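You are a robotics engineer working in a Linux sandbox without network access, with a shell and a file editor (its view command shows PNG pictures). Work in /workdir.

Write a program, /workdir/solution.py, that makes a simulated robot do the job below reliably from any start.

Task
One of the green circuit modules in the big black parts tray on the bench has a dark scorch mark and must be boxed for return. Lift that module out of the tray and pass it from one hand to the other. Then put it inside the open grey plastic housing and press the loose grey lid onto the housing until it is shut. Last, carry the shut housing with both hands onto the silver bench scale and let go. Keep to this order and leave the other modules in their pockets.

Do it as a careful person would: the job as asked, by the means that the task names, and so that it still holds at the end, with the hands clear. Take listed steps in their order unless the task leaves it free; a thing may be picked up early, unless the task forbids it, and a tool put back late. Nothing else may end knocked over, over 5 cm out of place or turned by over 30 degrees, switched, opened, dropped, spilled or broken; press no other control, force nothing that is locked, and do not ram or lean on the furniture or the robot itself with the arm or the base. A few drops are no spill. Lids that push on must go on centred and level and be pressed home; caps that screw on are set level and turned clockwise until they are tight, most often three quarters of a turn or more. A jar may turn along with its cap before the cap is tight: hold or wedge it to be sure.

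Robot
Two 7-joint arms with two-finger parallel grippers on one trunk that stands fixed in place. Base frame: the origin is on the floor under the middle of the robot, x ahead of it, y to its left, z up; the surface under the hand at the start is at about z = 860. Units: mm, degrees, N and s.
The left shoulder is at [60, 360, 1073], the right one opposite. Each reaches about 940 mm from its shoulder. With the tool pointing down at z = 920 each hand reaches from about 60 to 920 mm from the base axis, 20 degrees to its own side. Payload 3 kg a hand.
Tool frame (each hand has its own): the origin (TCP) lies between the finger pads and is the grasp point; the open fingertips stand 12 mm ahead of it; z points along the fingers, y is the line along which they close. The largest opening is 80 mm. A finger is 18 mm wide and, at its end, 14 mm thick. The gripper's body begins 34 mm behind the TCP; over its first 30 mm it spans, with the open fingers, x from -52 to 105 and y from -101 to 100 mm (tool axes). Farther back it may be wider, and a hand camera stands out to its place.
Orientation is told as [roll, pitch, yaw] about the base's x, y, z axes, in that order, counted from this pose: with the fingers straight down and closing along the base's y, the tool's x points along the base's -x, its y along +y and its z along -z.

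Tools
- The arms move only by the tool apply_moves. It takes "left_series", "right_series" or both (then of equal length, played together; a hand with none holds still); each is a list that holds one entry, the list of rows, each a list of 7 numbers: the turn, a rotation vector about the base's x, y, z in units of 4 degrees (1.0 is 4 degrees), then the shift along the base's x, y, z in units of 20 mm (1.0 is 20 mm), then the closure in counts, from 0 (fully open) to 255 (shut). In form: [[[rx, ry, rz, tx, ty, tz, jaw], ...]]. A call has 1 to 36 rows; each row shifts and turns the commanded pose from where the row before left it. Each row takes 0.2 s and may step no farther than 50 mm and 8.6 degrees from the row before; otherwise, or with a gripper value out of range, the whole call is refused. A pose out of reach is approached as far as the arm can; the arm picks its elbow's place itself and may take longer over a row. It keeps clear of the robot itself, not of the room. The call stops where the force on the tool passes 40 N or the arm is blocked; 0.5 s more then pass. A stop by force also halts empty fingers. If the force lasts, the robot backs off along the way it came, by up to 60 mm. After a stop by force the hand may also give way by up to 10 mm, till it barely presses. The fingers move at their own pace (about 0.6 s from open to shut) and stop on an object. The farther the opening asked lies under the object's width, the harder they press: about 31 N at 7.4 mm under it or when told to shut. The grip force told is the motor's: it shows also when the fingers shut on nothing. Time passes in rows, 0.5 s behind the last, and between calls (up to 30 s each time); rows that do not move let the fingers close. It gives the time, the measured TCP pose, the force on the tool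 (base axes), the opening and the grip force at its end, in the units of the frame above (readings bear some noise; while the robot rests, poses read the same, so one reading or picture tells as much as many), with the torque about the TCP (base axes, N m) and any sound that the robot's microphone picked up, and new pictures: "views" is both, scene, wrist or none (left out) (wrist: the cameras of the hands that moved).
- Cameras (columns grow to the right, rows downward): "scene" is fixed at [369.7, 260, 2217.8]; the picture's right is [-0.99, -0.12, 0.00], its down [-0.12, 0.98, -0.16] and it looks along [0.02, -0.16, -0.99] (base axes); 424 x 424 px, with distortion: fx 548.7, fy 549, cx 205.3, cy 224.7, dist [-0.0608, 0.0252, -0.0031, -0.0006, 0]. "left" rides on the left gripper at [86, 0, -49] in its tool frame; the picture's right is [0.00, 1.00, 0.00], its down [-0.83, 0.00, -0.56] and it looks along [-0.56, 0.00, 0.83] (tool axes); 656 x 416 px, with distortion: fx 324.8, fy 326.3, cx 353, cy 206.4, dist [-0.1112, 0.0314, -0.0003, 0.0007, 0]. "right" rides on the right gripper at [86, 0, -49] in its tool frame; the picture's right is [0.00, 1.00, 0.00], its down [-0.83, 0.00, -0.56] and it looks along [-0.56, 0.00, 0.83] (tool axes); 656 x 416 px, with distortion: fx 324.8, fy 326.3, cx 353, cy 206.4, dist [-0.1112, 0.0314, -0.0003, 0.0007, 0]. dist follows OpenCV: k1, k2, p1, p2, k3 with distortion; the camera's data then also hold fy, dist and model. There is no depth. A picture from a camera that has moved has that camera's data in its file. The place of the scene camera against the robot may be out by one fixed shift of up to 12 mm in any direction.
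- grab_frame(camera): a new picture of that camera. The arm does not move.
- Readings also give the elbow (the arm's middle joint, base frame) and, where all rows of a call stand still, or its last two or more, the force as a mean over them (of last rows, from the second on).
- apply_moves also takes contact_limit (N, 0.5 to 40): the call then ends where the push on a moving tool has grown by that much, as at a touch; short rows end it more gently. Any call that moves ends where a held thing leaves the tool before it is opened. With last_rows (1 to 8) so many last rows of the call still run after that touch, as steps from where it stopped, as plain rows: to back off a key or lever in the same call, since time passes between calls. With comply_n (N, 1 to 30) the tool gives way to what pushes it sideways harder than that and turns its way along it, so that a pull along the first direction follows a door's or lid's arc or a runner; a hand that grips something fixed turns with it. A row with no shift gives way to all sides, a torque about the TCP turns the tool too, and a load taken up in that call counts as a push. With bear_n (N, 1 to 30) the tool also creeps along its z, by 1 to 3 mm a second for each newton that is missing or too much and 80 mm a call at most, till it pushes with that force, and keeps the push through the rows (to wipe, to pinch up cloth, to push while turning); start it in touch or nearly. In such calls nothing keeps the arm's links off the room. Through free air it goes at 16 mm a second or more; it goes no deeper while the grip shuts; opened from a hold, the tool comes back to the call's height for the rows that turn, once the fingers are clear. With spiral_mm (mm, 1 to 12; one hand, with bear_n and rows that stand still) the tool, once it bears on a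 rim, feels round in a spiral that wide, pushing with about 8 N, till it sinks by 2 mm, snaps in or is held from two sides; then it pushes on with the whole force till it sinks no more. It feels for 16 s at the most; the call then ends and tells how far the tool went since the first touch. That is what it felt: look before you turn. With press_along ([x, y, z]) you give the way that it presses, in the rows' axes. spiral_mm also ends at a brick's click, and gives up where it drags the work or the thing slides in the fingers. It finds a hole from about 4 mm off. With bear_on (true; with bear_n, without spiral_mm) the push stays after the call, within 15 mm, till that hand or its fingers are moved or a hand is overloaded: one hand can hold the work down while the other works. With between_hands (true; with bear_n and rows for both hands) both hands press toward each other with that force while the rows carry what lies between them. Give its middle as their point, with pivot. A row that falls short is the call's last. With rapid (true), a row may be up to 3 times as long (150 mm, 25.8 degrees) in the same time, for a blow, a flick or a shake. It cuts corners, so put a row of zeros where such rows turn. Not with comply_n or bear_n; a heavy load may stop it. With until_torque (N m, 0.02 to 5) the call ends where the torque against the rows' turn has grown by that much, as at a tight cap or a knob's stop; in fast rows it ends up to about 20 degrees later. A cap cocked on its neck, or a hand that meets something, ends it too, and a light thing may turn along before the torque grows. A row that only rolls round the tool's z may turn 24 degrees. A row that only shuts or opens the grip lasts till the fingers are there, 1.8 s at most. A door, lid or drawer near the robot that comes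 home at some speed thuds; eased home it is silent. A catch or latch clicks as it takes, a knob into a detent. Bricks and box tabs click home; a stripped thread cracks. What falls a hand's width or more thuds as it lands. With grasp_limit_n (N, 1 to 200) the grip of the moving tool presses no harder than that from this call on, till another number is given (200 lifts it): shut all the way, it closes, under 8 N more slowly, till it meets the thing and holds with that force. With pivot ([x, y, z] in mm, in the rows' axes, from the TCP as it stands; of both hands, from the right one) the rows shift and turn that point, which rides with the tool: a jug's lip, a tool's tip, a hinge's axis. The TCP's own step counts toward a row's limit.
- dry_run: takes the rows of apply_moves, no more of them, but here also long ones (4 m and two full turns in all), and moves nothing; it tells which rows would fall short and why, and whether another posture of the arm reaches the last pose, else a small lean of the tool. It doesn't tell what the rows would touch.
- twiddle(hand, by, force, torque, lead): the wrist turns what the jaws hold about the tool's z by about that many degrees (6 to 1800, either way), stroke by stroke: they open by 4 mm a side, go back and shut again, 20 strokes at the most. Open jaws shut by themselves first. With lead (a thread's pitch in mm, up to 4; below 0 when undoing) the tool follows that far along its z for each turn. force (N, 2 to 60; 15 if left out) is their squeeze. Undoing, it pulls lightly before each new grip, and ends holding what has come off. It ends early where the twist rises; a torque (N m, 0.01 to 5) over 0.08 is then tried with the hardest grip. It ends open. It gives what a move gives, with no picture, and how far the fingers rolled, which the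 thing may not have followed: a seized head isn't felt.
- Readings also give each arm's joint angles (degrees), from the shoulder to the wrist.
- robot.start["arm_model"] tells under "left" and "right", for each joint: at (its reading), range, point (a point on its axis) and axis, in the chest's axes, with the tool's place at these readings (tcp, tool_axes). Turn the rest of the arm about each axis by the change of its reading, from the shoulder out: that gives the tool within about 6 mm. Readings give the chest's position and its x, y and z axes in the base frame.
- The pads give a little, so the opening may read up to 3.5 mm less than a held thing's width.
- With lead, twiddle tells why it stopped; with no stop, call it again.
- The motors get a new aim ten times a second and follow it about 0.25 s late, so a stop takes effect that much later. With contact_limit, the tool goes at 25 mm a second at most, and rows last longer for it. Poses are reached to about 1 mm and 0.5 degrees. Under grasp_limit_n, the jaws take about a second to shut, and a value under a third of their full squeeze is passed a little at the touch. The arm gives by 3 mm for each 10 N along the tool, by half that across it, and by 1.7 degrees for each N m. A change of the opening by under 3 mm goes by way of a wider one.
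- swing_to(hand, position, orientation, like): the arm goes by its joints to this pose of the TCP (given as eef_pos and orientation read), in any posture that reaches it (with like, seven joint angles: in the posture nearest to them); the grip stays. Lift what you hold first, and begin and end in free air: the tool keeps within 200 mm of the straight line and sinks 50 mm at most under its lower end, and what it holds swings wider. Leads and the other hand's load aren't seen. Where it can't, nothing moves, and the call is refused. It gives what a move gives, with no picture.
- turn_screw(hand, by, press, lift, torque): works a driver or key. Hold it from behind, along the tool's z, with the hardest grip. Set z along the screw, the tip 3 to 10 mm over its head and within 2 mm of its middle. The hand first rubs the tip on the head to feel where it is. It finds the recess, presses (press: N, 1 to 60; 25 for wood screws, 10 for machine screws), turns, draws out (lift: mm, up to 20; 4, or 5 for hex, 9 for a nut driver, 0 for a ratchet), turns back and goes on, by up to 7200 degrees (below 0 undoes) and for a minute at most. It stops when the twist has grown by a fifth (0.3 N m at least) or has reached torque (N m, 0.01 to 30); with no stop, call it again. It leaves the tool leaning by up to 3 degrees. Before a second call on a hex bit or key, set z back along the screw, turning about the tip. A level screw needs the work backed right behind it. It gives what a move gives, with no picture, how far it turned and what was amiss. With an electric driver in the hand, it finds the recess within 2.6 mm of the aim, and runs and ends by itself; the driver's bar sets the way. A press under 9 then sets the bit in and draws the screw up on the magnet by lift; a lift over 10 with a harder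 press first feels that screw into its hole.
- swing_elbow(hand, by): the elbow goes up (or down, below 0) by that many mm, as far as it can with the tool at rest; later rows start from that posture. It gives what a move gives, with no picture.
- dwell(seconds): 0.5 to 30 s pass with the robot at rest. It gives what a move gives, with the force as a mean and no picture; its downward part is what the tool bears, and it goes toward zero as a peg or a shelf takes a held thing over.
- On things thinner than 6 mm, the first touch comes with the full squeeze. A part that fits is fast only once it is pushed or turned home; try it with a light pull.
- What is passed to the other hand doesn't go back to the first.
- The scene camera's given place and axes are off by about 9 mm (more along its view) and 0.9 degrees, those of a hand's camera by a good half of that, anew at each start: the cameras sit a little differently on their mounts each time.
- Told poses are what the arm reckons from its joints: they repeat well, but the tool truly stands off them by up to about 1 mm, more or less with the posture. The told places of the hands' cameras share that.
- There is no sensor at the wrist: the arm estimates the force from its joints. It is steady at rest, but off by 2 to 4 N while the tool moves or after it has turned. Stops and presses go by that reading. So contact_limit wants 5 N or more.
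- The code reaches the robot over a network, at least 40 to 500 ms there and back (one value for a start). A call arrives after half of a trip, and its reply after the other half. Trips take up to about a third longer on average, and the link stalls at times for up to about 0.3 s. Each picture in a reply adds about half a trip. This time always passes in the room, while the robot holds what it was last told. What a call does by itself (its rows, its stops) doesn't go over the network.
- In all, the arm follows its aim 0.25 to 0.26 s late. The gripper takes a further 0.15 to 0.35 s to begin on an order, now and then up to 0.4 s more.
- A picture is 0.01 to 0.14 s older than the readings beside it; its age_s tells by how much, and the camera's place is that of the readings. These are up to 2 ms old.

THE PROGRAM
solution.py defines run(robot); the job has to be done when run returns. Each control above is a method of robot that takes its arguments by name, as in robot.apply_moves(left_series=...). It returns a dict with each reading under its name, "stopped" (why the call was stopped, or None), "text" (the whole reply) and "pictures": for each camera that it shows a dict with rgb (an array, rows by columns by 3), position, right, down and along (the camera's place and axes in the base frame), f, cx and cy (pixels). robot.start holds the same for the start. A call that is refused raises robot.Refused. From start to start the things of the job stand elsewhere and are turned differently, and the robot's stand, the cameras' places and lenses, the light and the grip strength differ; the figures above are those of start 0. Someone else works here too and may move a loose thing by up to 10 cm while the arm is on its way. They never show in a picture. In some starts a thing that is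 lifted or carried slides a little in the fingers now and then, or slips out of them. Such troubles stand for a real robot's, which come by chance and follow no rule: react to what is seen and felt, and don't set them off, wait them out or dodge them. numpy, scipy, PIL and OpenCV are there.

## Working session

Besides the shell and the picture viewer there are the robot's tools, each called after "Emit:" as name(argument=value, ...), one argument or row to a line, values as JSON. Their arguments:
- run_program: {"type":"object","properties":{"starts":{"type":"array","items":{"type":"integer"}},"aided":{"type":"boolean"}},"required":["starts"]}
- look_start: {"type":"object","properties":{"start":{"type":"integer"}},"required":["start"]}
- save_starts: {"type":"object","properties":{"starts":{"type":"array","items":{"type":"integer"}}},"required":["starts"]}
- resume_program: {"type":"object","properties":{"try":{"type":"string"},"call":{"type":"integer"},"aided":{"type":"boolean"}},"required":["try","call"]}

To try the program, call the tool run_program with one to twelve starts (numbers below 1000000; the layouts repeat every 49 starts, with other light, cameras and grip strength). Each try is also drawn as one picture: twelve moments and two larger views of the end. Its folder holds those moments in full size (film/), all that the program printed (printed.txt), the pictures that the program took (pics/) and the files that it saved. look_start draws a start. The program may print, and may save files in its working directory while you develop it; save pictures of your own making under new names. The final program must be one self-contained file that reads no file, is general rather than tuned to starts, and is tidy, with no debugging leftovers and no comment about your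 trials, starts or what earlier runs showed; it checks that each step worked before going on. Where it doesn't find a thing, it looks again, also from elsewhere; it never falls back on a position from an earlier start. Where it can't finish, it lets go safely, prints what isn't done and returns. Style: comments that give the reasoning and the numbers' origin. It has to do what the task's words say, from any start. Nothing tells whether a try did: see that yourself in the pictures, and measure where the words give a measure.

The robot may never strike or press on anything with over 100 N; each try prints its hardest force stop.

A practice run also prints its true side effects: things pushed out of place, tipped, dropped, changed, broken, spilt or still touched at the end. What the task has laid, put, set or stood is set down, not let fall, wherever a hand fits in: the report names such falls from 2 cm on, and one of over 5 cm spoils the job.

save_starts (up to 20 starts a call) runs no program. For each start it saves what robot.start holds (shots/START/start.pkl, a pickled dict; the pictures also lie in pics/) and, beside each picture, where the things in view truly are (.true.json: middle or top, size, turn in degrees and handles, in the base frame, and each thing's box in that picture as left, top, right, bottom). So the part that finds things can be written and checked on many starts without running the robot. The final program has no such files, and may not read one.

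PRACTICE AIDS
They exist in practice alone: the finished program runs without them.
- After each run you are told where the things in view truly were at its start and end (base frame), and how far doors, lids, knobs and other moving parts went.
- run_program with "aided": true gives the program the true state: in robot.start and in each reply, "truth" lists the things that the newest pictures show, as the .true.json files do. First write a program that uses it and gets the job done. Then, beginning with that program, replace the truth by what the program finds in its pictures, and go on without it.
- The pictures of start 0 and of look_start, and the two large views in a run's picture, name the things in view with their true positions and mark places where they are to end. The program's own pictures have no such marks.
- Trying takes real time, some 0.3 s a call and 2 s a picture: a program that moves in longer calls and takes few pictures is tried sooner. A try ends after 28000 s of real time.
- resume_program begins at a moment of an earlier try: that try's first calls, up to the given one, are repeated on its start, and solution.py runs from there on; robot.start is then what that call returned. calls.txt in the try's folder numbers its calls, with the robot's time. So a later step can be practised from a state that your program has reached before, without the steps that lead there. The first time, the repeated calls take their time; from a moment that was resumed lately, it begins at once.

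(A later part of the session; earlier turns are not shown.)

Emit:
run_program(
  starts=[234,235,237,238,239,241,242,244,180,229,199,203],
  aided=true,
)

```text
start 234: the program ran to its end; ended at 347 s after 135 calls; force stops 0; side effects: none; picture: runs/027_start234/film.png
truly, at the start (base frame, mm): scorched control module middle [684.0, 95.0, 924.0], turned 0.0 degrees; module housing middle [446.0, 10.0, 879.0], turned 180.0 degrees; bench scale middle [421.0, 275.0, 869.0], turned -104.0 degrees; housing lid middle [450.0, -180.0, 913.0], turned -90.0 degrees; control module middle [684.0, -226.0, 924.0], turned 0.0 degrees; duct tape middle [430.0, -180.0, 884.0], turned -90.0 degrees; green test button middle [645.0, 417.0, 921.0], slid to -0.0 (shut 0.0, open 4.0); yellow lot label middle [602.0, 120.0, 906.0], turned -90.0 degrees; control module middle [684.0, -385.0, 924.0], turned 0.0 degrees; control module middle [787.0, -65.0, 924.0], turned 0.0 degrees; tester lid middle [796.0, 495.0, 963.0], turned to 0.0 degrees (shut 0.0, open 100.0); control module middle [786.0, -385.0, 924.0], turned 0.0 degrees; bench scale tare button middle [324.0, 243.0, 879.0], slid to -0.0 (shut 0.0, open 2.0); sprung test probes middle [784.0, 495.0, 935.0], slid to -0.0 (shut 0.0, open 5.0); control module middle [891.0, -226.0, 924.0], turned 0.0 degrees; tester power switch middle [645.0, 575.0, 927.0], turned to 0.0 degrees (shut 0.0, open 90.0)
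truly, at the end (base frame, mm): scorched control module middle [423.0, 271.0, 897.0], turned -177.0 degrees; module housing middle [422.0, 270.0, 897.0], turned -178.0 degrees; bench scale middle [421.0, 275.0, 869.0], turned -104.0 degrees; tester power switch middle [645.0, 575.0, 927.0], turned to 0.0 degrees (shut 0.0, open 90.0); green test button middle [645.0, 417.0, 921.0], slid to -0.0 (shut 0.0, open 4.0); housing lid middle [422.0, 270.0, 914.0], turned -178.0 degrees; control module middle [684.0, -385.0, 924.0], turned 0.0 degrees; bench scale tare button middle [324.0, 243.0, 879.0], slid to -0.0 (shut 0.0, open 2.0); duct tape middle [430.0, -180.0, 884.0], turned -90.0 degrees; tester lid middle [796.0, 495.0, 963.0], turned to 0.0 degrees (shut 0.0, open 100.0); sprung test probes middle [784.0, 495.0, 935.0], slid to -0.0 (shut 0.0, open 5.0); control module middle [684.0, -226.0, 924.0], turned 0.0 degrees; control module middle [786.0, -385.0, 924.0], turned 0.0 degrees
truly, parts that move: green test button slides from 0 (shut) to 4 (open) mm: -0 at the start, -0 to -0 on the way, -0 at the end; tester lid turns from 0 (shut) to 100 (open) degrees: 0 at the start, 0 to 0 on the way, 0 at the end; bench scale tare button slides from 0 (shut) to 2 (open) mm: -0 at the start, -0 to -0 on the way, -0 at the end; sprung test probes slides from 0 (shut) to 5 (open) mm: -0 at the start, -0 to -0 on the way, -0 at the end; tester power switch turns from 0 (shut) to 90 (open) degrees: 0 at the start, 0 to 0 on the way, 0 at the end; right bench drawer slides from 0 (shut) to 220 (open) mm: 0 at the start, 0 to 0 on the way, 0 at the end

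start 235: the program ran to its end; ended at 392 s after 158 calls; force stops 0; side effects: none; picture: runs/027_start235/film.png
truly, at the start (base frame, mm): scorched control module middle [637.0, 220.0, 924.0], turned 0.0 degrees; module housing middle [457.0, 185.0, 879.0], turned 86.0 degrees; bench scale middle [382.0, 444.0, 869.0], turned -5.0 degrees; control module middle [637.0, -101.0, 924.0], turned 0.0 degrees; housing lid middle [450.0, -130.0, 913.0], turned -90.0 degrees; bench scale tare button middle [430.0, 354.0, 879.0], slid to -0.0 (shut 0.0, open 2.0); duct tape middle [430.0, -130.0, 884.0], turned -90.0 degrees; control module middle [637.0, -260.0, 924.0], turned 0.0 degrees; yellow lot label middle [555.0, 245.0, 906.0], turned -90.0 degrees; control module middle [740.0, 60.0, 924.0], turned 0.0 degrees; control module middle [739.0, -260.0, 924.0], turned 0.0 degrees; green test button middle [645.0, 467.0, 921.0], slid to -0.0 (shut 0.0, open 4.0); control module middle [844.0, -101.0, 924.0], turned 0.0 degrees; bench parts tray middle [843.0, -20.0, 912.0], turned 0.0 degrees; control module middle [843.0, -261.0, 924.0], turned 0.0 degrees; tester power switch middle [645.0, 625.0, 927.0], turned to 0.0 degrees (shut 0.0, open 90.0)
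truly, at the end (base frame, mm): scorched control module middle [385.0, 448.0, 897.0], turned -142.0 degrees; module housing middle [384.0, 448.0, 897.0], turned 37.0 degrees; bench scale middle [382.0, 444.0, 869.0], turned -5.0 degrees; housing lid middle [384.0, 448.0, 914.0], turned -143.0 degrees; bench scale tare button middle [430.0, 354.0, 879.0], slid to -0.0 (shut 0.0, open 2.0); green test button middle [645.0, 467.0, 921.0], slid to -0.0 (shut 0.0, open 4.0); tester power switch middle [645.0, 625.0, 927.0], turned to 0.0 degrees (shut 0.0, open 90.0); control module middle [637.0, -260.0, 924.0], turned 0.0 degrees; yellow lot label middle [555.0, 245.0, 906.0], turned -90.0 degrees; tester lid middle [796.0, 545.0, 963.0], turned to 0.0 degrees (shut 0.0, open 100.0); sprung test probes middle [784.0, 545.0, 935.0], slid to -0.0 (shut 0.0, open 5.0); duct tape middle [430.0, -130.0, 884.0], turned -90.0 degrees; control module middle [739.0, -260.0, 924.0], turned 0.0 degrees
truly, parts that move: bench scale tare button slides from 0 (shut) to 2 (open) mm: -0 at the start, -0 to -0 on the way, -0 at the end; green test button slides from 0 (shut) to 4 (open) mm: -0 at the start, -0 to -0 on the way, -0 at the end; tester power switch turns from 0 (shut) to 90 (open) degrees: 0 at the start, 0 to 0 on the way, 0 at the end; right bench drawer slides from 0 (shut) to 220 (open) mm: 0 at the start, 0 to 0 on the way, 0 at the end; tester lid turns from 0 (shut) to 100 (open) degrees: 0 at the start, 0 to 0 on the way, 0 at the end; sprung test probes slides from 0 (shut) to 5 (open) mm: -0 at the start, -0 to -0 on the way, -0 at the end; middle bench drawer slides from 0 (shut) to 220 (open) mm: 0 at the start, 0 to 0 on the way, 0 at the end
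Setback: the module met the housing on its way in

start 237: the program ran to its end; ended at 469 s after 175 calls; force stops 0; side effects: none; picture: runs/027_start237/film.png
truly, at the start (base frame, mm): scorched control module middle [772.0, 220.0, 924.0], turned 0.0 degrees; module housing middle [406.0, 67.0, 879.0], turned 153.0 degrees; bench scale middle [496.0, 483.0, 869.0], turned 105.0 degrees; housing lid middle [500.0, -130.0, 913.0], turned -90.0 degrees; duct tape middle [480.0, -130.0, 884.0], turned -90.0 degrees; green test button middle [695.0, 467.0, 921.0], slid to -0.0 (shut 0.0, open 4.0); bench scale tare button middle [564.0, 559.0, 879.0], slid to -0.0 (shut 0.0, open 2.0); yellow lot label middle [690.0, 245.0, 906.0], turned -90.0 degrees; tester power switch middle [695.0, 625.0, 927.0], turned to 0.0 degrees (shut 0.0, open 90.0); control module middle [772.0, -101.0, 924.0], turned 0.0 degrees; tester lid middle [846.0, 545.0, 963.0], turned to 0.0 degrees (shut 0.0, open 100.0); sprung test probes middle [835.0, 544.0, 935.0], slid to -0.0 (shut 0.0, open 5.0); control module middle [772.0, -260.0, 924.0], turned 0.0 degrees
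truly, at the end (base frame, mm): scorched control module middle [494.0, 484.0, 897.0], turned -167.0 degrees; module housing middle [493.0, 481.0, 897.0], turned -167.0 degrees; bench scale middle [496.0, 483.0, 869.0], turned 105.0 degrees; housing lid middle [493.0, 481.0, 914.0], turned -167.0 degrees; bench scale tare button middle [564.0, 559.0, 879.0], slid to -0.0 (shut 0.0, open 2.0); green test button middle [695.0, 467.0, 921.0], slid to -0.0 (shut 0.0, open 4.0); tester power switch middle [695.0, 625.0, 927.0], turned to 0.0 degrees (shut 0.0, open 90.0); duct tape middle [480.0, -130.0, 884.0], turned -90.0 degrees; yellow lot label middle [690.0, 245.0, 906.0], turned -90.0 degrees; sprung test probes middle [835.0, 544.0, 935.0], slid to -0.0 (shut 0.0, open 5.0)
truly, parts that move: green test button slides from 0 (shut) to 4 (open) mm: -0 at the start, -0 to -0 on the way, -0 at the end; bench scale tare button slides from 0 (shut) to 2 (open) mm: -0 at the start, -0 to -0 on the way, -0 at the end; tester power switch turns from 0 (shut) to 90 (open) degrees: 0 at the start, 0 to 0 on the way, 0 at the end; tester lid turns from 0 (shut) to 100 (open) degrees: 0 at the start, 0 to 0 on the way, 0 at the end; sprung test probes slides from 0 (shut) to 5 (open) mm: -0 at the start, -0 to -0 on the way, -0 at the end; right bench drawer slides from 0 (shut) to 220 (open) mm: 0 at the start, 0 to 0 on the way, 0 at the end; middle bench drawer slides from 0 (shut) to 220 (open) mm: 0 at the start, 0 to 0 on the way, 0 at the end
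Setback: a move was stopped (stopped in row 8 (left hand): the held thing left the tool; the commanded pose is now the

start 238: the program ran to its end; ended at 597 s after 229 calls; force stops 0; side effects: none; picture: runs/027_start238/film.png
truly, at the start (base frame, mm): scorched control module middle [656.0, 170.0, 924.0], turned 0.0 degrees; module housing middle [468.0, 46.0, 879.0], turned 22.0 degrees; bench scale middle [408.0, 528.0, 869.0], turned 63.0 degrees; green test button middle [645.0, 417.0, 921.0], slid to -0.0 (shut 0.0, open 4.0); bench scale tare button middle [510.0, 538.0, 879.0], slid to -0.0 (shut 0.0, open 2.0); tester power switch middle [645.0, 575.0, 927.0], turned to 0.0 degrees (shut 0.0, open 90.0); housing lid middle [450.0, -180.0, 913.0], turned -90.0 degrees; control module middle [656.0, -151.0, 924.0], turned 0.0 degrees; duct tape middle [430.0, -180.0, 884.0], turned -90.0 degrees; control module middle [759.0, 10.0, 924.0], turned 0.0 degrees; yellow lot label middle [574.0, 195.0, 906.0], turned -90.0 degrees; tester lid middle [796.0, 495.0, 963.0], turned to 0.0 degrees (shut 0.0, open 100.0); sprung test probes middle [784.0, 495.0, 935.0], slid to -0.0 (shut 0.0, open 5.0); control module middle [656.0, -310.0, 924.0], turned 0.0 degrees; control module middle [863.0, -151.0, 924.0], turned 0.0 degrees; control module middle [758.0, -310.0, 924.0], turned 0.0 degrees
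truly, at the end (base frame, mm): scorched control module middle [413.0, 534.0, 897.0], turned -155.0 degrees; module housing middle [411.0, 531.0, 897.0], turned 25.0 degrees; bench scale middle [408.0, 528.0, 869.0], turned 63.0 degrees; housing lid middle [411.0, 531.0, 914.0], turned -155.0 degrees; bench scale tare button middle [510.0, 538.0, 879.0], slid to -0.0 (shut 0.0, open 2.0); tester power switch middle [645.0, 575.0, 927.0], turned to 0.0 degrees (shut 0.0, open 90.0); green test button middle [645.0, 417.0, 921.0], slid to -0.0 (shut 0.0, open 4.0); control module middle [656.0, -310.0, 924.0], turned 0.0 degrees; duct tape middle [430.0, -180.0, 884.0], turned -90.0 degrees; tester lid middle [796.0, 495.0, 963.0], turned to 0.0 degrees (shut 0.0, open 100.0); sprung test probes middle [784.0, 495.0, 935.0], slid to -0.0 (shut 0.0, open 5.0); yellow lot label middle [574.0, 195.0, 906.0], turned -90.0 degrees; control module middle [758.0, -310.0, 924.0], turned 0.0 degrees
truly, parts that move: green test button slides from 0 (shut) to 4 (open) mm: -0 at the start, -0 to -0 on the way, -0 at the end; bench scale tare button slides from 0 (shut) to 2 (open) mm: -0 at the start, -0 to -0 on the way, -0 at the end; tester power switch turns from 0 (shut) to 90 (open) degrees: 0 at the start, 0 to 0 on the way, 0 at the end; tester lid turns from 0 (shut) to 100 (open) degrees: 0 at the start, 0 to 0 on the way, 0 at the end; sprung test probes slides from 0 (shut) to 5 (open) mm: -0 at the start, -0 to -0 on the way, -0 at the end; right bench drawer slides from 0 (shut) to 220 (open) mm: 0 at the start, 0 to 0 on the way, 0 at the end; middle bench drawer slides from 0 (shut) to 220 (open) mm: 0 at the start, 0 to 0 on the way, 0 at the end
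Setback: the lid is not shut
Setback: the lid is not shut

start 239: the program ran to its end; ended at 381 s after 149 calls; force stops 0; side effects: none; picture: runs/027_start239/film.png
truly, at the start (base frame, mm): scorched control module middle [734.0, 93.0, 924.0], turned 0.0 degrees; module housing middle [519.0, 152.0, 879.0], turned -127.0 degrees; bench scale middle [513.0, 433.0, 869.0], turned 40.0 degrees; housing lid middle [500.0, -180.0, 913.0], turned -90.0 degrees; duct tape middle [480.0, -180.0, 884.0], turned -90.0 degrees; control module middle [734.0, -228.0, 924.0], turned 0.0 degrees; green test button middle [695.0, 417.0, 921.0], slid to -0.0 (shut 0.0, open 4.0); bench scale tare button middle [610.0, 402.0, 879.0], slid to -0.0 (shut 0.0, open 2.0); tester power switch middle [695.0, 575.0, 927.0], turned to 0.0 degrees (shut 0.0, open 90.0); yellow lot label middle [652.0, 118.0, 906.0], turned -90.0 degrees; control module middle [837.0, -67.0, 924.0], turned 0.0 degrees; control module middle [734.0, -387.0, 924.0], turned 0.0 degrees; tester lid middle [846.0, 495.0, 963.0], turned to 0.0 degrees (shut 0.0, open 100.0); sprung test probes middle [834.0, 495.0, 935.0], slid to -0.0 (shut 0.0, open 5.0)
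truly, at the end (base frame, mm): scorched control module middle [514.0, 440.0, 897.0], turned -136.0 degrees; module housing middle [515.0, 438.0, 897.0], turned -136.0 degrees; bench scale middle [513.0, 433.0, 869.0], turned 40.0 degrees; housing lid middle [515.0, 438.0, 914.0], turned -135.0 degrees; bench scale tare button middle [610.0, 402.0, 879.0], slid to -0.0 (shut 0.0, open 2.0); tester power switch middle [695.0, 575.0, 927.0], turned to 0.0 degrees (shut 0.0, open 90.0); green test button middle [695.0, 417.0, 921.0], slid to -0.0 (shut 0.0, open 4.0); control module middle [734.0, -387.0, 924.0], turned 0.0 degrees; duct tape middle [480.0, -180.0, 884.0], turned -90.0 degrees; sprung test probes middle [834.0, 495.0, 935.0], slid to -0.0 (shut 0.0, open 5.0)
truly, parts that move: green test button slides from 0 (shut) to 4 (open) mm: -0 at the start, -0 to -0 on the way, -0 at the end; bench scale tare button slides from 0 (shut) to 2 (open) mm: -0 at the start, -0 to -0 on the way, -0 at the end; tester power switch turns from 0 (shut) to 90 (open) degrees: 0 at the start, 0 to 0 on the way, 0 at the end; tester lid turns from 0 (shut) to 100 (open) degrees: 0 at the start, 0 to 0 on the way, 0 at the end; sprung test probes slides from 0 (shut) to 5 (open) mm: -0 at the start, -0 to -0 on the way, -0 at the end; right bench drawer slides from 0 (shut) to 220 (open) mm: 0 at the start, 0 to 0 on the way, 0 at the end; middle bench drawer slides from 0 (shut) to 220 (open) mm: 0 at the start, 0 to 0 on the way, 0 at the end

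start 241: the program ran to its end; ended at 434 s after 150 calls; force stops 0; side effects: none; picture: runs/027_start241/film.png
truly, at the start (base frame, mm): scorched control module middle [663.0, 170.0, 924.0], turned 0.0 degrees; module housing middle [417.0, 140.0, 879.0], turned -95.0 degrees; bench scale middle [412.0, 454.0, 869.0], turned -89.0 degrees; control module middle [663.0, -151.0, 924.0], turned 0.0 degrees; green test button middle [595.0, 417.0, 921.0], slid to -0.0 (shut 0.0, open 4.0); housing lid middle [400.0, -180.0, 913.0], turned -90.0 degrees; bench scale tare button middle [327.0, 398.0, 879.0], slid to -0.0 (shut 0.0, open 2.0); control module middle [766.0, 10.0, 924.0], turned 0.0 degrees; yellow lot label middle [581.0, 195.0, 906.0], turned -90.0 degrees; tester power switch middle [595.0, 575.0, 927.0], turned to 0.0 degrees (shut 0.0, open 90.0); duct tape middle [380.0, -180.0, 884.0], turned -90.0 degrees; control module middle [663.0, -310.0, 924.0], turned 0.0 degrees; tester lid middle [746.0, 495.0, 963.0], turned to 0.0 degrees (shut 0.0, open 100.0); sprung test probes middle [734.0, 495.0, 935.0], slid to -0.0 (shut 0.0, open 5.0); control module middle [870.0, -151.0, 924.0], turned 0.0 degrees
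truly, at the end (base frame, mm): scorched control module middle [414.0, 451.0, 897.0], turned 42.0 degrees; module housing middle [415.0, 453.0, 897.0], turned -138.0 degrees; bench scale middle [412.0, 454.0, 869.0], turned -89.0 degrees; housing lid middle [415.0, 453.0, 914.0], turned 42.0 degrees; tester power switch middle [595.0, 575.0, 927.0], turned to 0.0 degrees (shut 0.0, open 90.0); green test button middle [595.0, 417.0, 921.0], slid to -0.0 (shut 0.0, open 4.0); bench scale tare button middle [327.0, 398.0, 879.0], slid to -0.0 (shut 0.0, open 2.0); tester lid middle [746.0, 495.0, 963.0], turned to 0.0 degrees (shut 0.0, open 100.0); sprung test probes middle [734.0, 495.0, 935.0], slid to -0.0 (shut 0.0, open 5.0); control module middle [663.0, -310.0, 924.0], turned 0.0 degrees; duct tape middle [380.0, -180.0, 884.0], turned -90.0 degrees; yellow lot label middle [581.0, 195.0, 906.0], turned -90.0 degrees; control module middle [765.0, -310.0, 924.0], turned 0.0 degrees
truly, parts that move: green test button slides from 0 (shut) to 4 (open) mm: -0 at the start, -0 to -0 on the way, -0 at the end; bench scale tare button slides from 0 (shut) to 2 (open) mm: -0 at the start, -0 to -0 on the way, -0 at the end; tester power switch turns from 0 (shut) to 90 (open) degrees: 0 at the start, 0 to 0 on the way, 0 at the end; tester lid turns from 0 (shut) to 100 (open) degrees: 0 at the start, 0 to 0 on the way, 0 at the end; sprung test probes slides from 0 (shut) to 5 (open) mm: -0 at the start, -0 to -0 on the way, -0 at the end

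start 242: the program ran to its end; ended at 377 s after 146 calls; force stops 0; side effects: none; picture: runs/027_start242/film.png
truly, at the start (base frame, mm): scorched control module middle [643.0, 170.0, 924.0], turned 0.0 degrees; module housing middle [454.0, 116.0, 879.0], turned -63.0 degrees; bench scale middle [375.0, 347.0, 869.0], turned 12.0 degrees; control module middle [643.0, -151.0, 924.0], turned 0.0 degrees; control module middle [643.0, -310.0, 924.0], turned 0.0 degrees; control module middle [745.0, -310.0, 924.0], turned 0.0 degrees; control module middle [850.0, -151.0, 924.0], turned 0.0 degrees; control module middle [746.0, 10.0, 924.0], turned 0.0 degrees; housing lid middle [450.0, -180.0, 913.0], turned -90.0 degrees; green test button middle [645.0, 417.0, 921.0], slid to -0.0 (shut 0.0, open 4.0); control module middle [849.0, -311.0, 924.0], turned 0.0 degrees; bench parts tray middle [849.0, -70.0, 912.0], turned 0.0 degrees; tester power switch middle [645.0, 575.0, 927.0], turned to 0.0 degrees (shut 0.0, open 90.0); control module middle [952.0, -151.0, 924.0], turned 0.0 degrees; tester lid middle [796.0, 495.0, 963.0], turned to 0.0 degrees (shut 0.0, open 100.0); yellow lot label middle [561.0, 195.0, 906.0], turned -90.0 degrees
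truly, at the end (base frame, mm): scorched control module middle [375.0, 345.0, 897.0], turned 149.0 degrees; module housing middle [374.0, 347.0, 897.0], turned -32.0 degrees; bench scale middle [375.0, 347.0, 869.0], turned 12.0 degrees; housing lid middle [374.0, 347.0, 914.0], turned 148.0 degrees; green test button middle [645.0, 417.0, 921.0], slid to -0.0 (shut 0.0, open 4.0); bench scale tare button middle [447.0, 275.0, 879.0], slid to -0.0 (shut 0.0, open 2.0); control module middle [643.0, -310.0, 924.0], turned 0.0 degrees; duct tape middle [430.0, -180.0, 884.0], turned -90.0 degrees; tester lid middle [796.0, 495.0, 963.0], turned to 0.0 degrees (shut 0.0, open 100.0); yellow lot label middle [561.0, 195.0, 906.0], turned -90.0 degrees; control module middle [745.0, -310.0, 924.0], turned 0.0 degrees
truly, parts that move: green test button slides from 0 (shut) to 4 (open) mm: -0 at the start, -0 to -0 on the way, -0 at the end; tester power switch turns from 0 (shut) to 90 (open) degrees: 0 at the start, 0 to 0 on the way, 0 at the end; tester lid turns from 0 (shut) to 100 (open) degrees: 0 at the start, 0 to 0 on the way, 0 at the end; bench scale tare button slides from 0 (shut) to 2 (open) mm: -0 at the start, -0 to -0 on the way, -0 at the end; sprung test probes slides from 0 (shut) to 5 (open) mm: -0 at the start, -0 to -0 on the way, -0 at the end; right bench drawer slides from 0 (shut) to 220 (open) mm: 0 at the start, 0 to 0 on the way, 0 at the end

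start 244: the program ran to its end; ended at 342 s after 134 calls; force stops 0; side effects: none; picture: runs/027_start244/film.png
truly, at the start (base frame, mm): scorched control module middle [582.0, 170.0, 924.0], turned 0.0 degrees; module housing middle [357.0, 76.0, 879.0], turned 36.0 degrees; bench scale middle [390.0, 441.0, 869.0], turned 92.0 degrees; green test button middle [595.0, 417.0, 921.0], slid to -0.0 (shut 0.0, open 4.0); bench scale tare button middle [474.0, 498.0, 879.0], slid to -0.0 (shut 0.0, open 2.0); yellow lot label middle [500.0, 195.0, 906.0], turned -90.0 degrees; control module middle [582.0, -151.0, 924.0], turned 0.0 degrees; tester power switch middle [595.0, 575.0, 927.0], turned to 0.0 degrees (shut 0.0, open 90.0); control module middle [685.0, 10.0, 924.0], turned 0.0 degrees; housing lid middle [400.0, -180.0, 913.0], turned -90.0 degrees; tester lid middle [746.0, 495.0, 963.0], turned to 0.0 degrees (shut 0.0, open 100.0); sprung test probes middle [734.0, 495.0, 935.0], slid to -0.0 (shut 0.0, open 5.0); duct tape middle [380.0, -180.0, 884.0], turned -90.0 degrees; control module middle [582.0, -310.0, 924.0], turned 0.0 degrees; control module middle [789.0, -151.0, 924.0], turned 0.0 degrees; bench parts tray middle [788.0, -70.0, 912.0], turned 0.0 degrees
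truly, at the end (base frame, mm): scorched control module middle [390.0, 447.0, 897.0], turned -157.0 degrees; module housing middle [389.0, 447.0, 897.0], turned 22.0 degrees; bench scale middle [390.0, 441.0, 869.0], turned 92.0 degrees; housing lid middle [389.0, 447.0, 914.0], turned -158.0 degrees; bench scale tare button middle [474.0, 498.0, 879.0], slid to -0.0 (shut 0.0, open 2.0); tester power switch middle [595.0, 575.0, 927.0], turned to 0.0 degrees (shut 0.0, open 90.0); green test button middle [595.0, 417.0, 921.0], slid to -0.0 (shut 0.0, open 4.0); control module middle [582.0, -310.0, 924.0], turned 0.0 degrees; tester lid middle [746.0, 495.0, 963.0], turned to 0.0 degrees (shut 0.0, open 100.0); sprung test probes middle [734.0, 495.0, 935.0], slid to -0.0 (shut 0.0, open 5.0); control module middle [684.0, -310.0, 924.0], turned 0.0 degrees; duct tape middle [380.0, -180.0, 884.0], turned -90.0 degrees; yellow lot label middle [500.0, 195.0, 906.0], turned -90.0 degrees; control module middle [582.0, -151.0, 924.0], turned 0.0 degrees
truly, parts that move: green test button slides from 0 (shut) to 4 (open) mm: -0 at the start, -0 to -0 on the way, -0 at the end; bench scale tare button slides from 0 (shut) to 2 (open) mm: -0 at the start, -0 to -0 on the way, -0 at the end; tester power switch turns from 0 (shut) to 90 (open) degrees: 0 at the start, 0 to 0 on the way, 0 at the end; tester lid turns from 0 (shut) to 100 (open) degrees: 0 at the start, 0 to 0 on the way, 0 at the end; sprung test probes slides from 0 (shut) to 5 (open) mm: -0 at the start, -0 to -0 on the way, -0 at the end; right bench drawer slides from 0 (shut) to 220 (open) mm: 0 at the start, 0 to 0 on the way, 0 at the end; middle bench drawer slides from 0 (shut) to 220 (open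) mm: 0 at the start, 0 to 0 on the way, 0 at the end

start 180: the program ran to its end; ended at 406 s after 149 calls; force stops 0; side effects: none; picture: runs/027_start180/film.png
truly, at the start (base frame, mm): scorched control module middle [631.0, 220.0, 924.0], turned 0.0 degrees; module housing middle [418.0, 141.0, 879.0], turned -93.0 degrees; bench scale middle [397.0, 533.0, 869.0], turned 37.0 degrees; bench scale tare button middle [493.0, 498.0, 879.0], slid to -0.0 (shut 0.0, open 2.0); control module middle [631.0, -101.0, 924.0], turned 0.0 degrees; green test button middle [645.0, 467.0, 921.0], slid to -0.0 (shut 0.0, open 4.0); tester power switch middle [645.0, 625.0, 927.0], turned to 0.0 degrees (shut 0.0, open 90.0); housing lid middle [450.0, -130.0, 913.0], turned -90.0 degrees; control module middle [734.0, 60.0, 924.0], turned 0.0 degrees; control module middle [631.0, -260.0, 924.0], turned 0.0 degrees; duct tape middle [430.0, -130.0, 884.0], turned -90.0 degrees; yellow lot label middle [549.0, 245.0, 906.0], turned -90.0 degrees; control module middle [838.0, -101.0, 924.0], turned 0.0 degrees; control module middle [733.0, -260.0, 924.0], turned 0.0 degrees; tester lid middle [796.0, 545.0, 963.0], turned to 0.0 degrees (shut 0.0, open 100.0); sprung test probes middle [784.0, 545.0, 935.0], slid to -0.0 (shut 0.0, open 5.0)
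truly, at the end (base frame, mm): scorched control module middle [400.0, 523.0, 897.0], turned -151.0 degrees; module housing middle [400.0, 522.0, 897.0], turned -151.0 degrees; bench scale middle [397.0, 533.0, 869.0], turned 38.0 degrees; housing lid middle [400.0, 522.0, 914.0], turned -151.0 degrees; bench scale tare button middle [493.0, 498.0, 879.0], slid to -0.0 (shut 0.0, open 2.0); green test button middle [645.0, 467.0, 921.0], slid to -0.0 (shut 0.0, open 4.0); tester power switch middle [645.0, 625.0, 927.0], turned to 0.0 degrees (shut 0.0, open 90.0); control module middle [631.0, -260.0, 924.0], turned 0.0 degrees; yellow lot label middle [549.0, 245.0, 906.0], turned -90.0 degrees; tester lid middle [796.0, 545.0, 963.0], turned to 0.0 degrees (shut 0.0, open 100.0); sprung test probes middle [784.0, 545.0, 935.0], slid to -0.0 (shut 0.0, open 5.0); duct tape middle [430.0, -130.0, 884.0], turned -90.0 degrees; control module middle [733.0, -260.0, 924.0], turned 0.0 degrees
truly, parts that move: bench scale tare button slides from 0 (shut) to 2 (open) mm: -0 at the start, -0 to -0 on the way, -0 at the end; green test button slides from 0 (shut) to 4 (open) mm: -0 at the start, -0 to -0 on the way, -0 at the end; tester power switch turns from 0 (shut) to 90 (open) degrees: 0 at the start, 0 to 0 on the way, 0 at the end; tester lid turns from 0 (shut) to 100 (open) degrees: 0 at the start, 0 to 0 on the way, 0 at the end; sprung test probes slides from 0 (shut) to 5 (open) mm: -0 at the start, -0 to -0 on the way, -0 at the end; right bench drawer slides from 0 (shut) to 220 (open) mm: 0 at the start, 0 to 0 on the way, 0 at the end; middle bench drawer slides from 0 (shut) to 220 (open) mm: 0 at the start, 0 to 0 on the way, 0 at the end

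start 229: the program ran to its end; ended at 403 s after 152 calls; force stops 0; side effects: none; picture: runs/027_start229/film.png
truly, at the start (base frame, mm): scorched control module middle [631.0, 220.0, 924.0], turned 0.0 degrees; module housing middle [418.0, 141.0, 879.0], turned -93.0 degrees; bench scale middle [397.0, 533.0, 869.0], turned 37.0 degrees; housing lid middle [450.0, -130.0, 913.0], turned -90.0 degrees; control module middle [631.0, -101.0, 924.0], turned 0.0 degrees; duct tape middle [430.0, -130.0, 884.0], turned -90.0 degrees; yellow lot label middle [549.0, 245.0, 906.0], turned -90.0 degrees; control module middle [734.0, 60.0, 924.0], turned 0.0 degrees; bench scale tare button middle [493.0, 498.0, 879.0], slid to -0.0 (shut 0.0, open 2.0); green test button middle [645.0, 467.0, 921.0], slid to -0.0 (shut 0.0, open 4.0); control module middle [631.0, -260.0, 924.0], turned 0.0 degrees; tester power switch middle [645.0, 625.0, 927.0], turned to 0.0 degrees (shut 0.0, open 90.0); control module middle [838.0, -101.0, 924.0], turned 0.0 degrees; bench parts tray middle [837.0, -20.0, 912.0], turned 0.0 degrees; control module middle [733.0, -260.0, 924.0], turned 0.0 degrees
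truly, at the end (base frame, mm): scorched control module middle [392.0, 524.0, 897.0], turned 32.0 degrees; module housing middle [392.0, 526.0, 897.0], turned -147.0 degrees; bench scale middle [397.0, 533.0, 869.0], turned 38.0 degrees; housing lid middle [392.0, 526.0, 914.0], turned 33.0 degrees; bench scale tare button middle [493.0, 498.0, 879.0], slid to -0.0 (shut 0.0, open 2.0); green test button middle [645.0, 467.0, 921.0], slid to -0.0 (shut 0.0, open 4.0); tester power switch middle [645.0, 625.0, 927.0], turned to 0.0 degrees (shut 0.0, open 90.0); control module middle [631.0, -260.0, 924.0], turned 0.0 degrees; yellow lot label middle [549.0, 245.0, 906.0], turned -90.0 degrees; tester lid middle [796.0, 545.0, 963.0], turned to 0.0 degrees (shut 0.0, open 100.0); sprung test probes middle [785.0, 544.0, 935.0], slid to -0.0 (shut 0.0, open 5.0); duct tape middle [430.0, -130.0, 884.0], turned -90.0 degrees; control module middle [733.0, -260.0, 924.0], turned 0.0 degrees
truly, parts that move: bench scale tare button slides from 0 (shut) to 2 (open) mm: -0 at the start, -0 to -0 on the way, -0 at the end; green test button slides from 0 (shut) to 4 (open) mm: -0 at the start, -0 to -0 on the way, -0 at the end; tester power switch turns from 0 (shut) to 90 (open) degrees: 0 at the start, 0 to 0 on the way, 0 at the end; tester lid turns from 0 (shut) to 100 (open) degrees: 0 at the start, 0 to 0 on the way, 0 at the end; sprung test probes slides from 0 (shut) to 5 (open) mm: -0 at the start, -0 to -0 on the way, -0 at the end; right bench drawer slides from 0 (shut) to 220 (open) mm: 0 at the start, 0 to 0 on the way, 0 at the end

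start 199: the program ran to its end; ended at 342 s after 133 calls; force stops 0; side effects: none; picture: runs/027_start199/film.png
truly, at the start (base frame, mm): scorched control module middle [681.0, 220.0, 924.0], turned 0.0 degrees; module housing middle [339.0, 37.0, 879.0], turned 47.0 degrees; bench scale middle [448.0, 228.0, 869.0], turned -84.0 degrees; yellow lot label middle [599.0, 245.0, 906.0], turned -90.0 degrees; bench scale tare button middle [369.0, 164.0, 879.0], slid to -0.0 (shut 0.0, open 2.0); green test button middle [595.0, 467.0, 921.0], slid to -0.0 (shut 0.0, open 4.0); housing lid middle [400.0, -130.0, 913.0], turned -90.0 degrees; control module middle [681.0, -101.0, 924.0], turned 0.0 degrees; control module middle [681.0, -260.0, 924.0], turned 0.0 degrees; duct tape middle [380.0, -130.0, 884.0], turned -90.0 degrees; control module middle [783.0, -260.0, 924.0], turned 0.0 degrees; tester lid middle [746.0, 545.0, 963.0], turned to 0.0 degrees (shut 0.0, open 100.0); sprung test probes middle [734.0, 545.0, 935.0], slid to -0.0 (shut 0.0, open 5.0); tester power switch middle [595.0, 625.0, 927.0], turned to 0.0 degrees (shut 0.0, open 90.0); control module middle [784.0, 60.0, 924.0], turned 0.0 degrees; control module middle [887.0, 219.0, 924.0], turned 0.0 degrees
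truly, at the end (base frame, mm): scorched control module middle [439.0, 236.0, 897.0], turned -131.0 degrees; module housing middle [439.0, 236.0, 897.0], turned 48.0 degrees; bench scale middle [448.0, 228.0, 869.0], turned -84.0 degrees; green test button middle [595.0, 467.0, 921.0], slid to -0.0 (shut 0.0, open 4.0); tester power switch middle [595.0, 625.0, 927.0], turned to 0.0 degrees (shut 0.0, open 90.0); housing lid middle [439.0, 236.0, 914.0], turned -132.0 degrees; tester lid middle [746.0, 545.0, 963.0], turned to 0.0 degrees (shut 0.0, open 100.0); sprung test probes middle [734.0, 545.0, 935.0], slid to -0.0 (shut 0.0, open 5.0); yellow lot label middle [599.0, 245.0, 906.0], turned -90.0 degrees; control module middle [681.0, -260.0, 924.0], turned 0.0 degrees; bench scale tare button middle [369.0, 164.0, 879.0], slid to -0.0 (shut 0.0, open 2.0); duct tape middle [380.0, -130.0, 884.0], turned -90.0 degrees
truly, parts that move: bench scale tare button slides from 0 (shut) to 2 (open) mm: -0 at the start, -0 to -0 on the way, -0 at the end; green test button slides from 0 (shut) to 4 (open) mm: -0 at the start, -0 to -0 on the way, -0 at the end; tester lid turns from 0 (shut) to 100 (open) degrees: 0 at the start, 0 to 0 on the way, 0 at the end; sprung test probes slides from 0 (shut) to 5 (open) mm: -0 at the start, -0 to -0 on the way, -0 at the end; tester power switch turns from 0 (shut) to 90 (open) degrees: 0 at the start, 0 to 0 on the way, 0 at the end; right bench drawer slides from 0 (shut) to 220 (open) mm: 0 at the start, 0 to 0 on the way, 0 at the end

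start 203: the program ran to its end; ended at 352 s after 139 calls; force stops 0; side effects: none; picture: runs/027_start203/film.png
truly, at the start (base frame, mm): scorched control module middle [684.0, 262.0, 924.0], turned 0.0 degrees; module housing middle [384.0, 99.0, 879.0], turned 53.0 degrees; bench scale middle [383.0, 368.0, 869.0], turned 177.0 degrees; yellow lot label middle [602.0, 287.0, 906.0], turned -90.0 degrees; housing lid middle [450.0, -130.0, 913.0], turned -90.0 degrees; control module middle [684.0, -59.0, 924.0], turned 0.0 degrees; green test button middle [645.0, 467.0, 921.0], slid to -0.0 (shut 0.0, open 4.0); duct tape middle [430.0, -130.0, 884.0], turned -90.0 degrees; bench scale tare button middle [332.0, 457.0, 879.0], slid to -0.0 (shut 0.0, open 2.0); control module middle [684.0, -218.0, 924.0], turned 0.0 degrees; control module middle [787.0, 102.0, 924.0], turned 0.0 degrees; tester power switch middle [645.0, 625.0, 927.0], turned to 0.0 degrees (shut 0.0, open 90.0); control module middle [786.0, -218.0, 924.0], turned 0.0 degrees; tester lid middle [796.0, 545.0, 963.0], turned to 0.0 degrees (shut 0.0, open 100.0); sprung test probes middle [785.0, 544.0, 935.0], slid to -0.0 (shut 0.0, open 5.0)
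truly, at the end (base frame, mm): scorched control module middle [387.0, 363.0, 897.0], turned 55.0 degrees; module housing middle [387.0, 366.0, 897.0], turned 55.0 degrees; bench scale middle [383.0, 368.0, 869.0], turned 177.0 degrees; housing lid middle [387.0, 366.0, 914.0], turned 55.0 degrees; bench scale tare button middle [332.0, 457.0, 879.0], slid to -0.0 (shut 0.0, open 2.0); green test button middle [645.0, 467.0, 921.0], slid to -0.0 (shut 0.0, open 4.0); tester power switch middle [645.0, 625.0, 927.0], turned to 0.0 degrees (shut 0.0, open 90.0); yellow lot label middle [602.0, 287.0, 906.0], turned -90.0 degrees; tester lid middle [796.0, 545.0, 963.0], turned to 0.0 degrees (shut 0.0, open 100.0); sprung test probes middle [785.0, 544.0, 935.0], slid to -0.0 (shut 0.0, open 5.0); control module middle [684.0, -218.0, 924.0], turned 0.0 degrees; duct tape middle [430.0, -130.0, 884.0], turned -90.0 degrees
truly, parts that move: green test button slides from 0 (shut) to 4 (open) mm: -0 at the start, -0 to -0 on the way, -0 at the end; bench scale tare button slides from 0 (shut) to 2 (open) mm: -0 at the start, -0 to -0 on the way, -0 at the end; tester power switch turns from 0 (shut) to 90 (open) degrees: 0 at the start, 0 to 0 on the way, 0 at the end; tester lid turns from 0 (shut) to 100 (open) degrees: 0 at the start, 0 to 0 on the way, 0 at the end; sprung test probes slides from 0 (shut) to 5 (open) mm: -0 at the start, -0 to -0 on the way, -0 at the end; right bench drawer slides from 0 (shut) to 220 (open) mm: 0 at the start, 0 to 0 on the way, 0 at the end; middle bench drawer slides from 0 (shut) to 220 (open) mm: 0 at the start, 0 to 0 on the way, 0 at the end
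```

```bash
cd /workdir; python3 tools/ev.py '027_*' | cut -c1-230
```

```text
== 027_start180
37 spot scale 1 q0.52 err [ 0.4 -2.9 0.6] yaw 0.9 tilt 1.2/0 cpu 1
39 furniture err: edge 2 front 2 left -2 tester -1 -2
42 slide (array([ 0.8, -12. , 0. , 0. , 0. , -60. ]), 3.5) cpu 1
84 t247 put_module_in.feel 21 r [375, 142, 906] F[-1, 0, 0] w73.4 STOP row 21 (right hand): touch
112 t310 shut_lid.put_lid_on.feel 12 r [394, 81, 909] F[0, -2, 0] w42.8 STOP row 4 (right hand): touch
117 t322 shut_lid.press_lid.feel 13 r [404, 139, 915] F[1, 1, 2] w0 STOP row 12 (right hand): touch HEARD snap
118 proud -0.5
cpu 59.932811068
== 027_start199
40 furniture err: edge 0 front -19 left -1 tester -17 41
59 in_hand module q0.46 err [-3.3 -0.5 -0.6] yaw -0.9 tilt 1.6/1 vs nominal [-1.6 -1.3 -1.1 0.1 -1.4 -0.3]
68 in_hand module side q0.31 err [-0.8 -0.8 1.6] yaw -1 tilt 15/16 vs nominal [ 0.9 -0.5 1.5 -0.1 1.5 -0.5]
99 t257 shut_lid.put_lid_on.feel 11 r [347, -23, 909] F[0, -1, 0] w42.8 STOP row 4 (right hand): touch
104 t269 shut_lid.press_lid.feel 13 r [336, 35, 916] F[0, 2, 4] w0 STOP row 10 (right hand): touch HEARD snap
105 proud 0.4
cpu 57.637982227
== 027_start203
40 furniture err: edge 0 front -9 left -2 tester -9 -4
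61 pass_over module side q0.46 err [-0. 0.8 -0.1] yaw 0.2 tilt 1/0 moved [ 1. 0.1 0.4 -0.3 0.3 0.2]
103 t269 shut_lid.put_lid_on.feel 12 r [370, 159, 909] F[-1, -1, 0] w42.8 STOP row 4 (right hand): touch
108 t280 shut_lid.press_lid.feel 14 r [387, 104, 916] F[0, 1, 2] w0 STOP row 12 (right hand): touch HEARD snap
109 proud 0
cpu 58.045819819
== 027_start229
40 furniture err: edge 0 front -4 left -3 tester -17 -5
43 slide (array([-10.8, -24.6, 0. , 0. , 0. , -40. ]), 3.5) cpu 1
115 t313 shut_lid.put_lid_on.feel 11 r [385, 215, 909] F[0, 0, 3] w43.1 STOP row 5 (right hand): touch
120 t325 shut_lid.press_lid.feel 13 r [396, 159, 916] F[-1, -1, 1] w0 STOP row 11 (right hand): touch HEARD snap
121 proud 0.2
cpu 60.024840519
== 027_start234
39 furniture err: edge 0 front 7 left 11 tester -15 -4
98 t258 shut_lid.put_lid_on.feel 12 r [408, -37, 910] F[0, 0, 4] w42.8 STOP row 4 (right hand): touch
103 t270 shut_lid.press_lid.feel 13 r [442, 10, 916] F[0, 0, 3] w0 STOP row 11 (right hand): touch HEARD snap
104 proud -0.2
127 t330 weigh.carry_over.feel 11 l [370, 343, 910] F[-4, 2, 0] w15.5 r [474, 212, 899] F[2, -3, -1] w15.5 STOP row 8 (right hand): touch
cpu 58.975168246
== 027_start235
39 furniture err: edge 6 front -10 left -1 tester -15 -3
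42 slide (array([ 2.8, -47.9, -0.1, 0. , 0. , -50. ]), 3.5) cpu 1
81 in_hand module side q0.41 err [-0.1 -0. 0.8] yaw 0.3 tilt 15.5/15 vs nominal [ 0.5 0.7 -0.7 -0.2 -0.4 0.2]
84 t225 put_module_in.feel 21 r [378, 180, 942] F[1, 0, 1] w73.6 STOP row 8 (right hand): touch
PRINT Setback: the module met the housing on its way in
92 in_hand module side q0.38 err [-0.6 -0.2 1.3] yaw 0.2 tilt 16.3/16 vs nominal [ 0.2 0.2 -0.6 -0.3 -0.5 0.2]
123 t312 shut_lid.put_lid_on.feel 11 r [409, 124, 908] F[-2, 0, 1] w43.2 STOP row 4 (right hand): touch
128 t323 shut_lid.press_lid.feel 13 r [408, 182, 916] F[1, 2, 4] w0 STOP row 11 (right hand): touch HEARD snap
129 proud -0
cpu 56.311416276
== 027_start237
33 spot lid 2 q0.63 err [-0.2 -2.7 0.6] yaw -0.1 tilt 0.3/0 cpu 2
38 spot scale 1 q0.63 err [3.6 0. 0.2] yaw -0.1 tilt 0.2/0 cpu 1
40 furniture err: edge 0 front -13 left -3 tester -5 -4
43 slide (array([-10.7, -5.4, 0. , 0. , 0. , 10. ]), 3.5) cpu 1
70 t190 pass_over.travel.move 24 l [713, 218, 1024] F[0, 0, -1] w0 STOP row 8 (left hand): the held thing left the tool
PRINT Setback: a move was stopped (row 8 (left hand): the held thing left the tool
78 confirm module q0.00 err [-10.8 -59.8 -11.6] yaw -14.7 tilt 3.7/15
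88 SEARCH module 8 Q0.54 e [-0.9 0.7 -0.1] yaw -0.2 tilt 13.1/15 cpu 104
88 GRIP module [-28. 43. 20.] w 15.6 pitch 14 lean 5
101 pass_over module side q0.41 err [-0.6 -2.1 -0.5] yaw 0.3 tilt 0.7/1 moved [ 0.5 0.1 0.7 -0.2 0.4 0.2]
139 t374 shut_lid.put_lid_on.feel 12 r [363, 34, 909] F[0, -1, 2] w43 STOP row 6 (right hand): touch
144 t385 shut_lid.press_lid.feel 13 r [410, 69, 916] F[2, 0, 1] w0 STOP row 11 (right hand): touch HEARD snap
145 proud 0.2
cpu 166.348651266
== 027_start238
38 spot scale 1 q0.61 err [-7.9 1.6 0.8] yaw 0.2 tilt 0.6/0 cpu 1
40 furniture err: edge 0 front 1 left 1 tester -21 -1
43 slide (array([ 35.5, -40.3, 0. , 0. , 0. , -0. ]), 3.5) cpu 1
65 track module q0.60 err [0.1 2.6 2.1] yaw 0.4 tilt 0.6/0 moved [-0.1 1. -0.5 0.3 0.4 0.1]
75 pass_over module side q0.49 err [-0.8 -0.8 0.7] yaw 0.2 tilt 4.9/6 moved [ 0.4 -0.6 0.3 -0.1 0.5 0.3]
113 t313 shut_lid.put_lid_on.feel 13 r [401, 13, 911] F[-2, 1, 2] w41.6 STOP row 4 (right hand): touch
119 proud 4.1
PRINT Setback: the lid is not shut
128 GRIP lid [33.5 45.6 -5. ] w 43 pitch 18 lean 18
148 t395 shut_lid.put_lid_on.feel 13 r [405, 8, 910] F[0, 2, 0] w41.6 STOP row 4 (right hand): touch
154 proud 4.3
PRINT Setback: the lid is not shut
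163 GRIP lid [33.5 45.6 -5. ] w 43 pitch 18 lean 18
173 slide (array([ 6.1, -15.8, 0. , 0. , 0. , 0. ]), 3.5) cpu 1
194 t502 shut_lid.put_lid_on.feel 12 r [396, 17, 909] F[0, 1, 1] w42.8 STOP row 5 (right hand): touch
199 t514 shut_lid.press_lid.feel 13 r [408, 73, 916] F[1, 2, 1] w0 STOP row 11 (right hand): touch HEARD snap
200 proud 0.7
cpu 69.306726607
== 027_start239
37 spot scale 2 q0.57 err [-0.1 -2.6 0.8] yaw 0.3 tilt 1/0 cpu 1
39 furniture err: edge 2 front 11 left 11 tester -17 -4
42 slide (array([ 0., 0., 0., 0., 0., -10.]), 3.5) cpu 1
113 t292 shut_lid.put_lid_on.feel 12 r [522, 92, 909] F[0, -1, 3] w42.6 STOP row 5 (right hand): touch
118 t303 shut_lid.press_lid.feel 13 r [517, 149, 916] F[0, 0, 0] w0 STOP row 12 (right hand): touch HEARD snap
119 proud 0.4
cpu 61.011637259
== 027_start241
37 spot scale 1 q0.69 err [3.2 0.7 1.2] yaw -0.8 tilt 0.9/0 cpu 1
39 furniture err: edge 4 front 0 left 2 tester -17 -4
42 slide (array([ -0., 0., 0., 0., 0., -30.]), 3.5) cpu 1
72 in_hand module q0.47 err [ 0. 0.2 -0.9] yaw -0.1 tilt 0.3/1 vs nominal [-0.5 -1.2 -1.2 0. 0. -0.3]
114 t337 shut_lid.put_lid_on.feel 11 r [402, 201, 908] F[0, 0, 1] w42.9 STOP row 5 (right hand): touch
119 t350 shut_lid.press_lid.feel 13 r [420, 146, 915] F[1, 0, 1] w0 STOP row 11 (right hand): touch HEARD snap
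120 proud -0.3
cpu 61.024484512
== 027_start242
37 spot scale 1 q0.72 err [-5.1 0.3 1. ] yaw 0.8 tilt 0.2/0 cpu 1
39 furniture err: edge -2 front -4 left 10 tester -23 -0
42 slide (array([-16.6, -31.9, 0. , 0. , 0. , 30. ]), 3.5) cpu 1
59 spot module 1 q0.63 err [-3.7 0.2 1.8] yaw 0.7 tilt 0.4/0 cpu 1
84 t233 put_module_in.feel 21 r [402, 142, 907] F[-1, 0, 1] w73.6 STOP row 21 (right hand): touch
112 t294 shut_lid.put_lid_on.feel 10 r [362, 96, 910] F[0, 1, 2] w42.8 STOP row 5 (right hand): touch
117 t305 shut_lid.press_lid.feel 13 r [414, 119, 916] F[0, 1, 3] w0 STOP row 10 (right hand): touch HEARD snap
118 proud 0.3
145 scale_is_under scale q0.77 err [-2.7 0.6 1.3] yaw 1.2 tilt 0.7/0 moved [-0.8 -0.1 0.2 -0.2 0.2 0.2]
cpu 57.304146062
== 027_start244
39 furniture err: edge 0 front -4 left 0 tester -19 -6
67 in_hand module side q0.45 err [-0.9 -0.2 1.1] yaw -0.1 tilt 15.5/15 vs nominal [ 0.3 -0.4 1.1 -0.1 0.4 -0.3]
70 t190 put_module_in.feel 21 r [325, 71, 906] F[-1, 0, 2] w73.6 STOP row 21 (right hand): touch
98 t250 shut_lid.put_lid_on.feel 12 r [354, 16, 909] F[-2, -1, 0] w42.9 STOP row 5 (right hand): touch
103 t261 shut_lid.press_lid.feel 13 r [354, 74, 916] F[0, 1, 2] w0 STOP row 11 (right hand): touch HEARD snap
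104 proud 0
cpu 55.621306838
```

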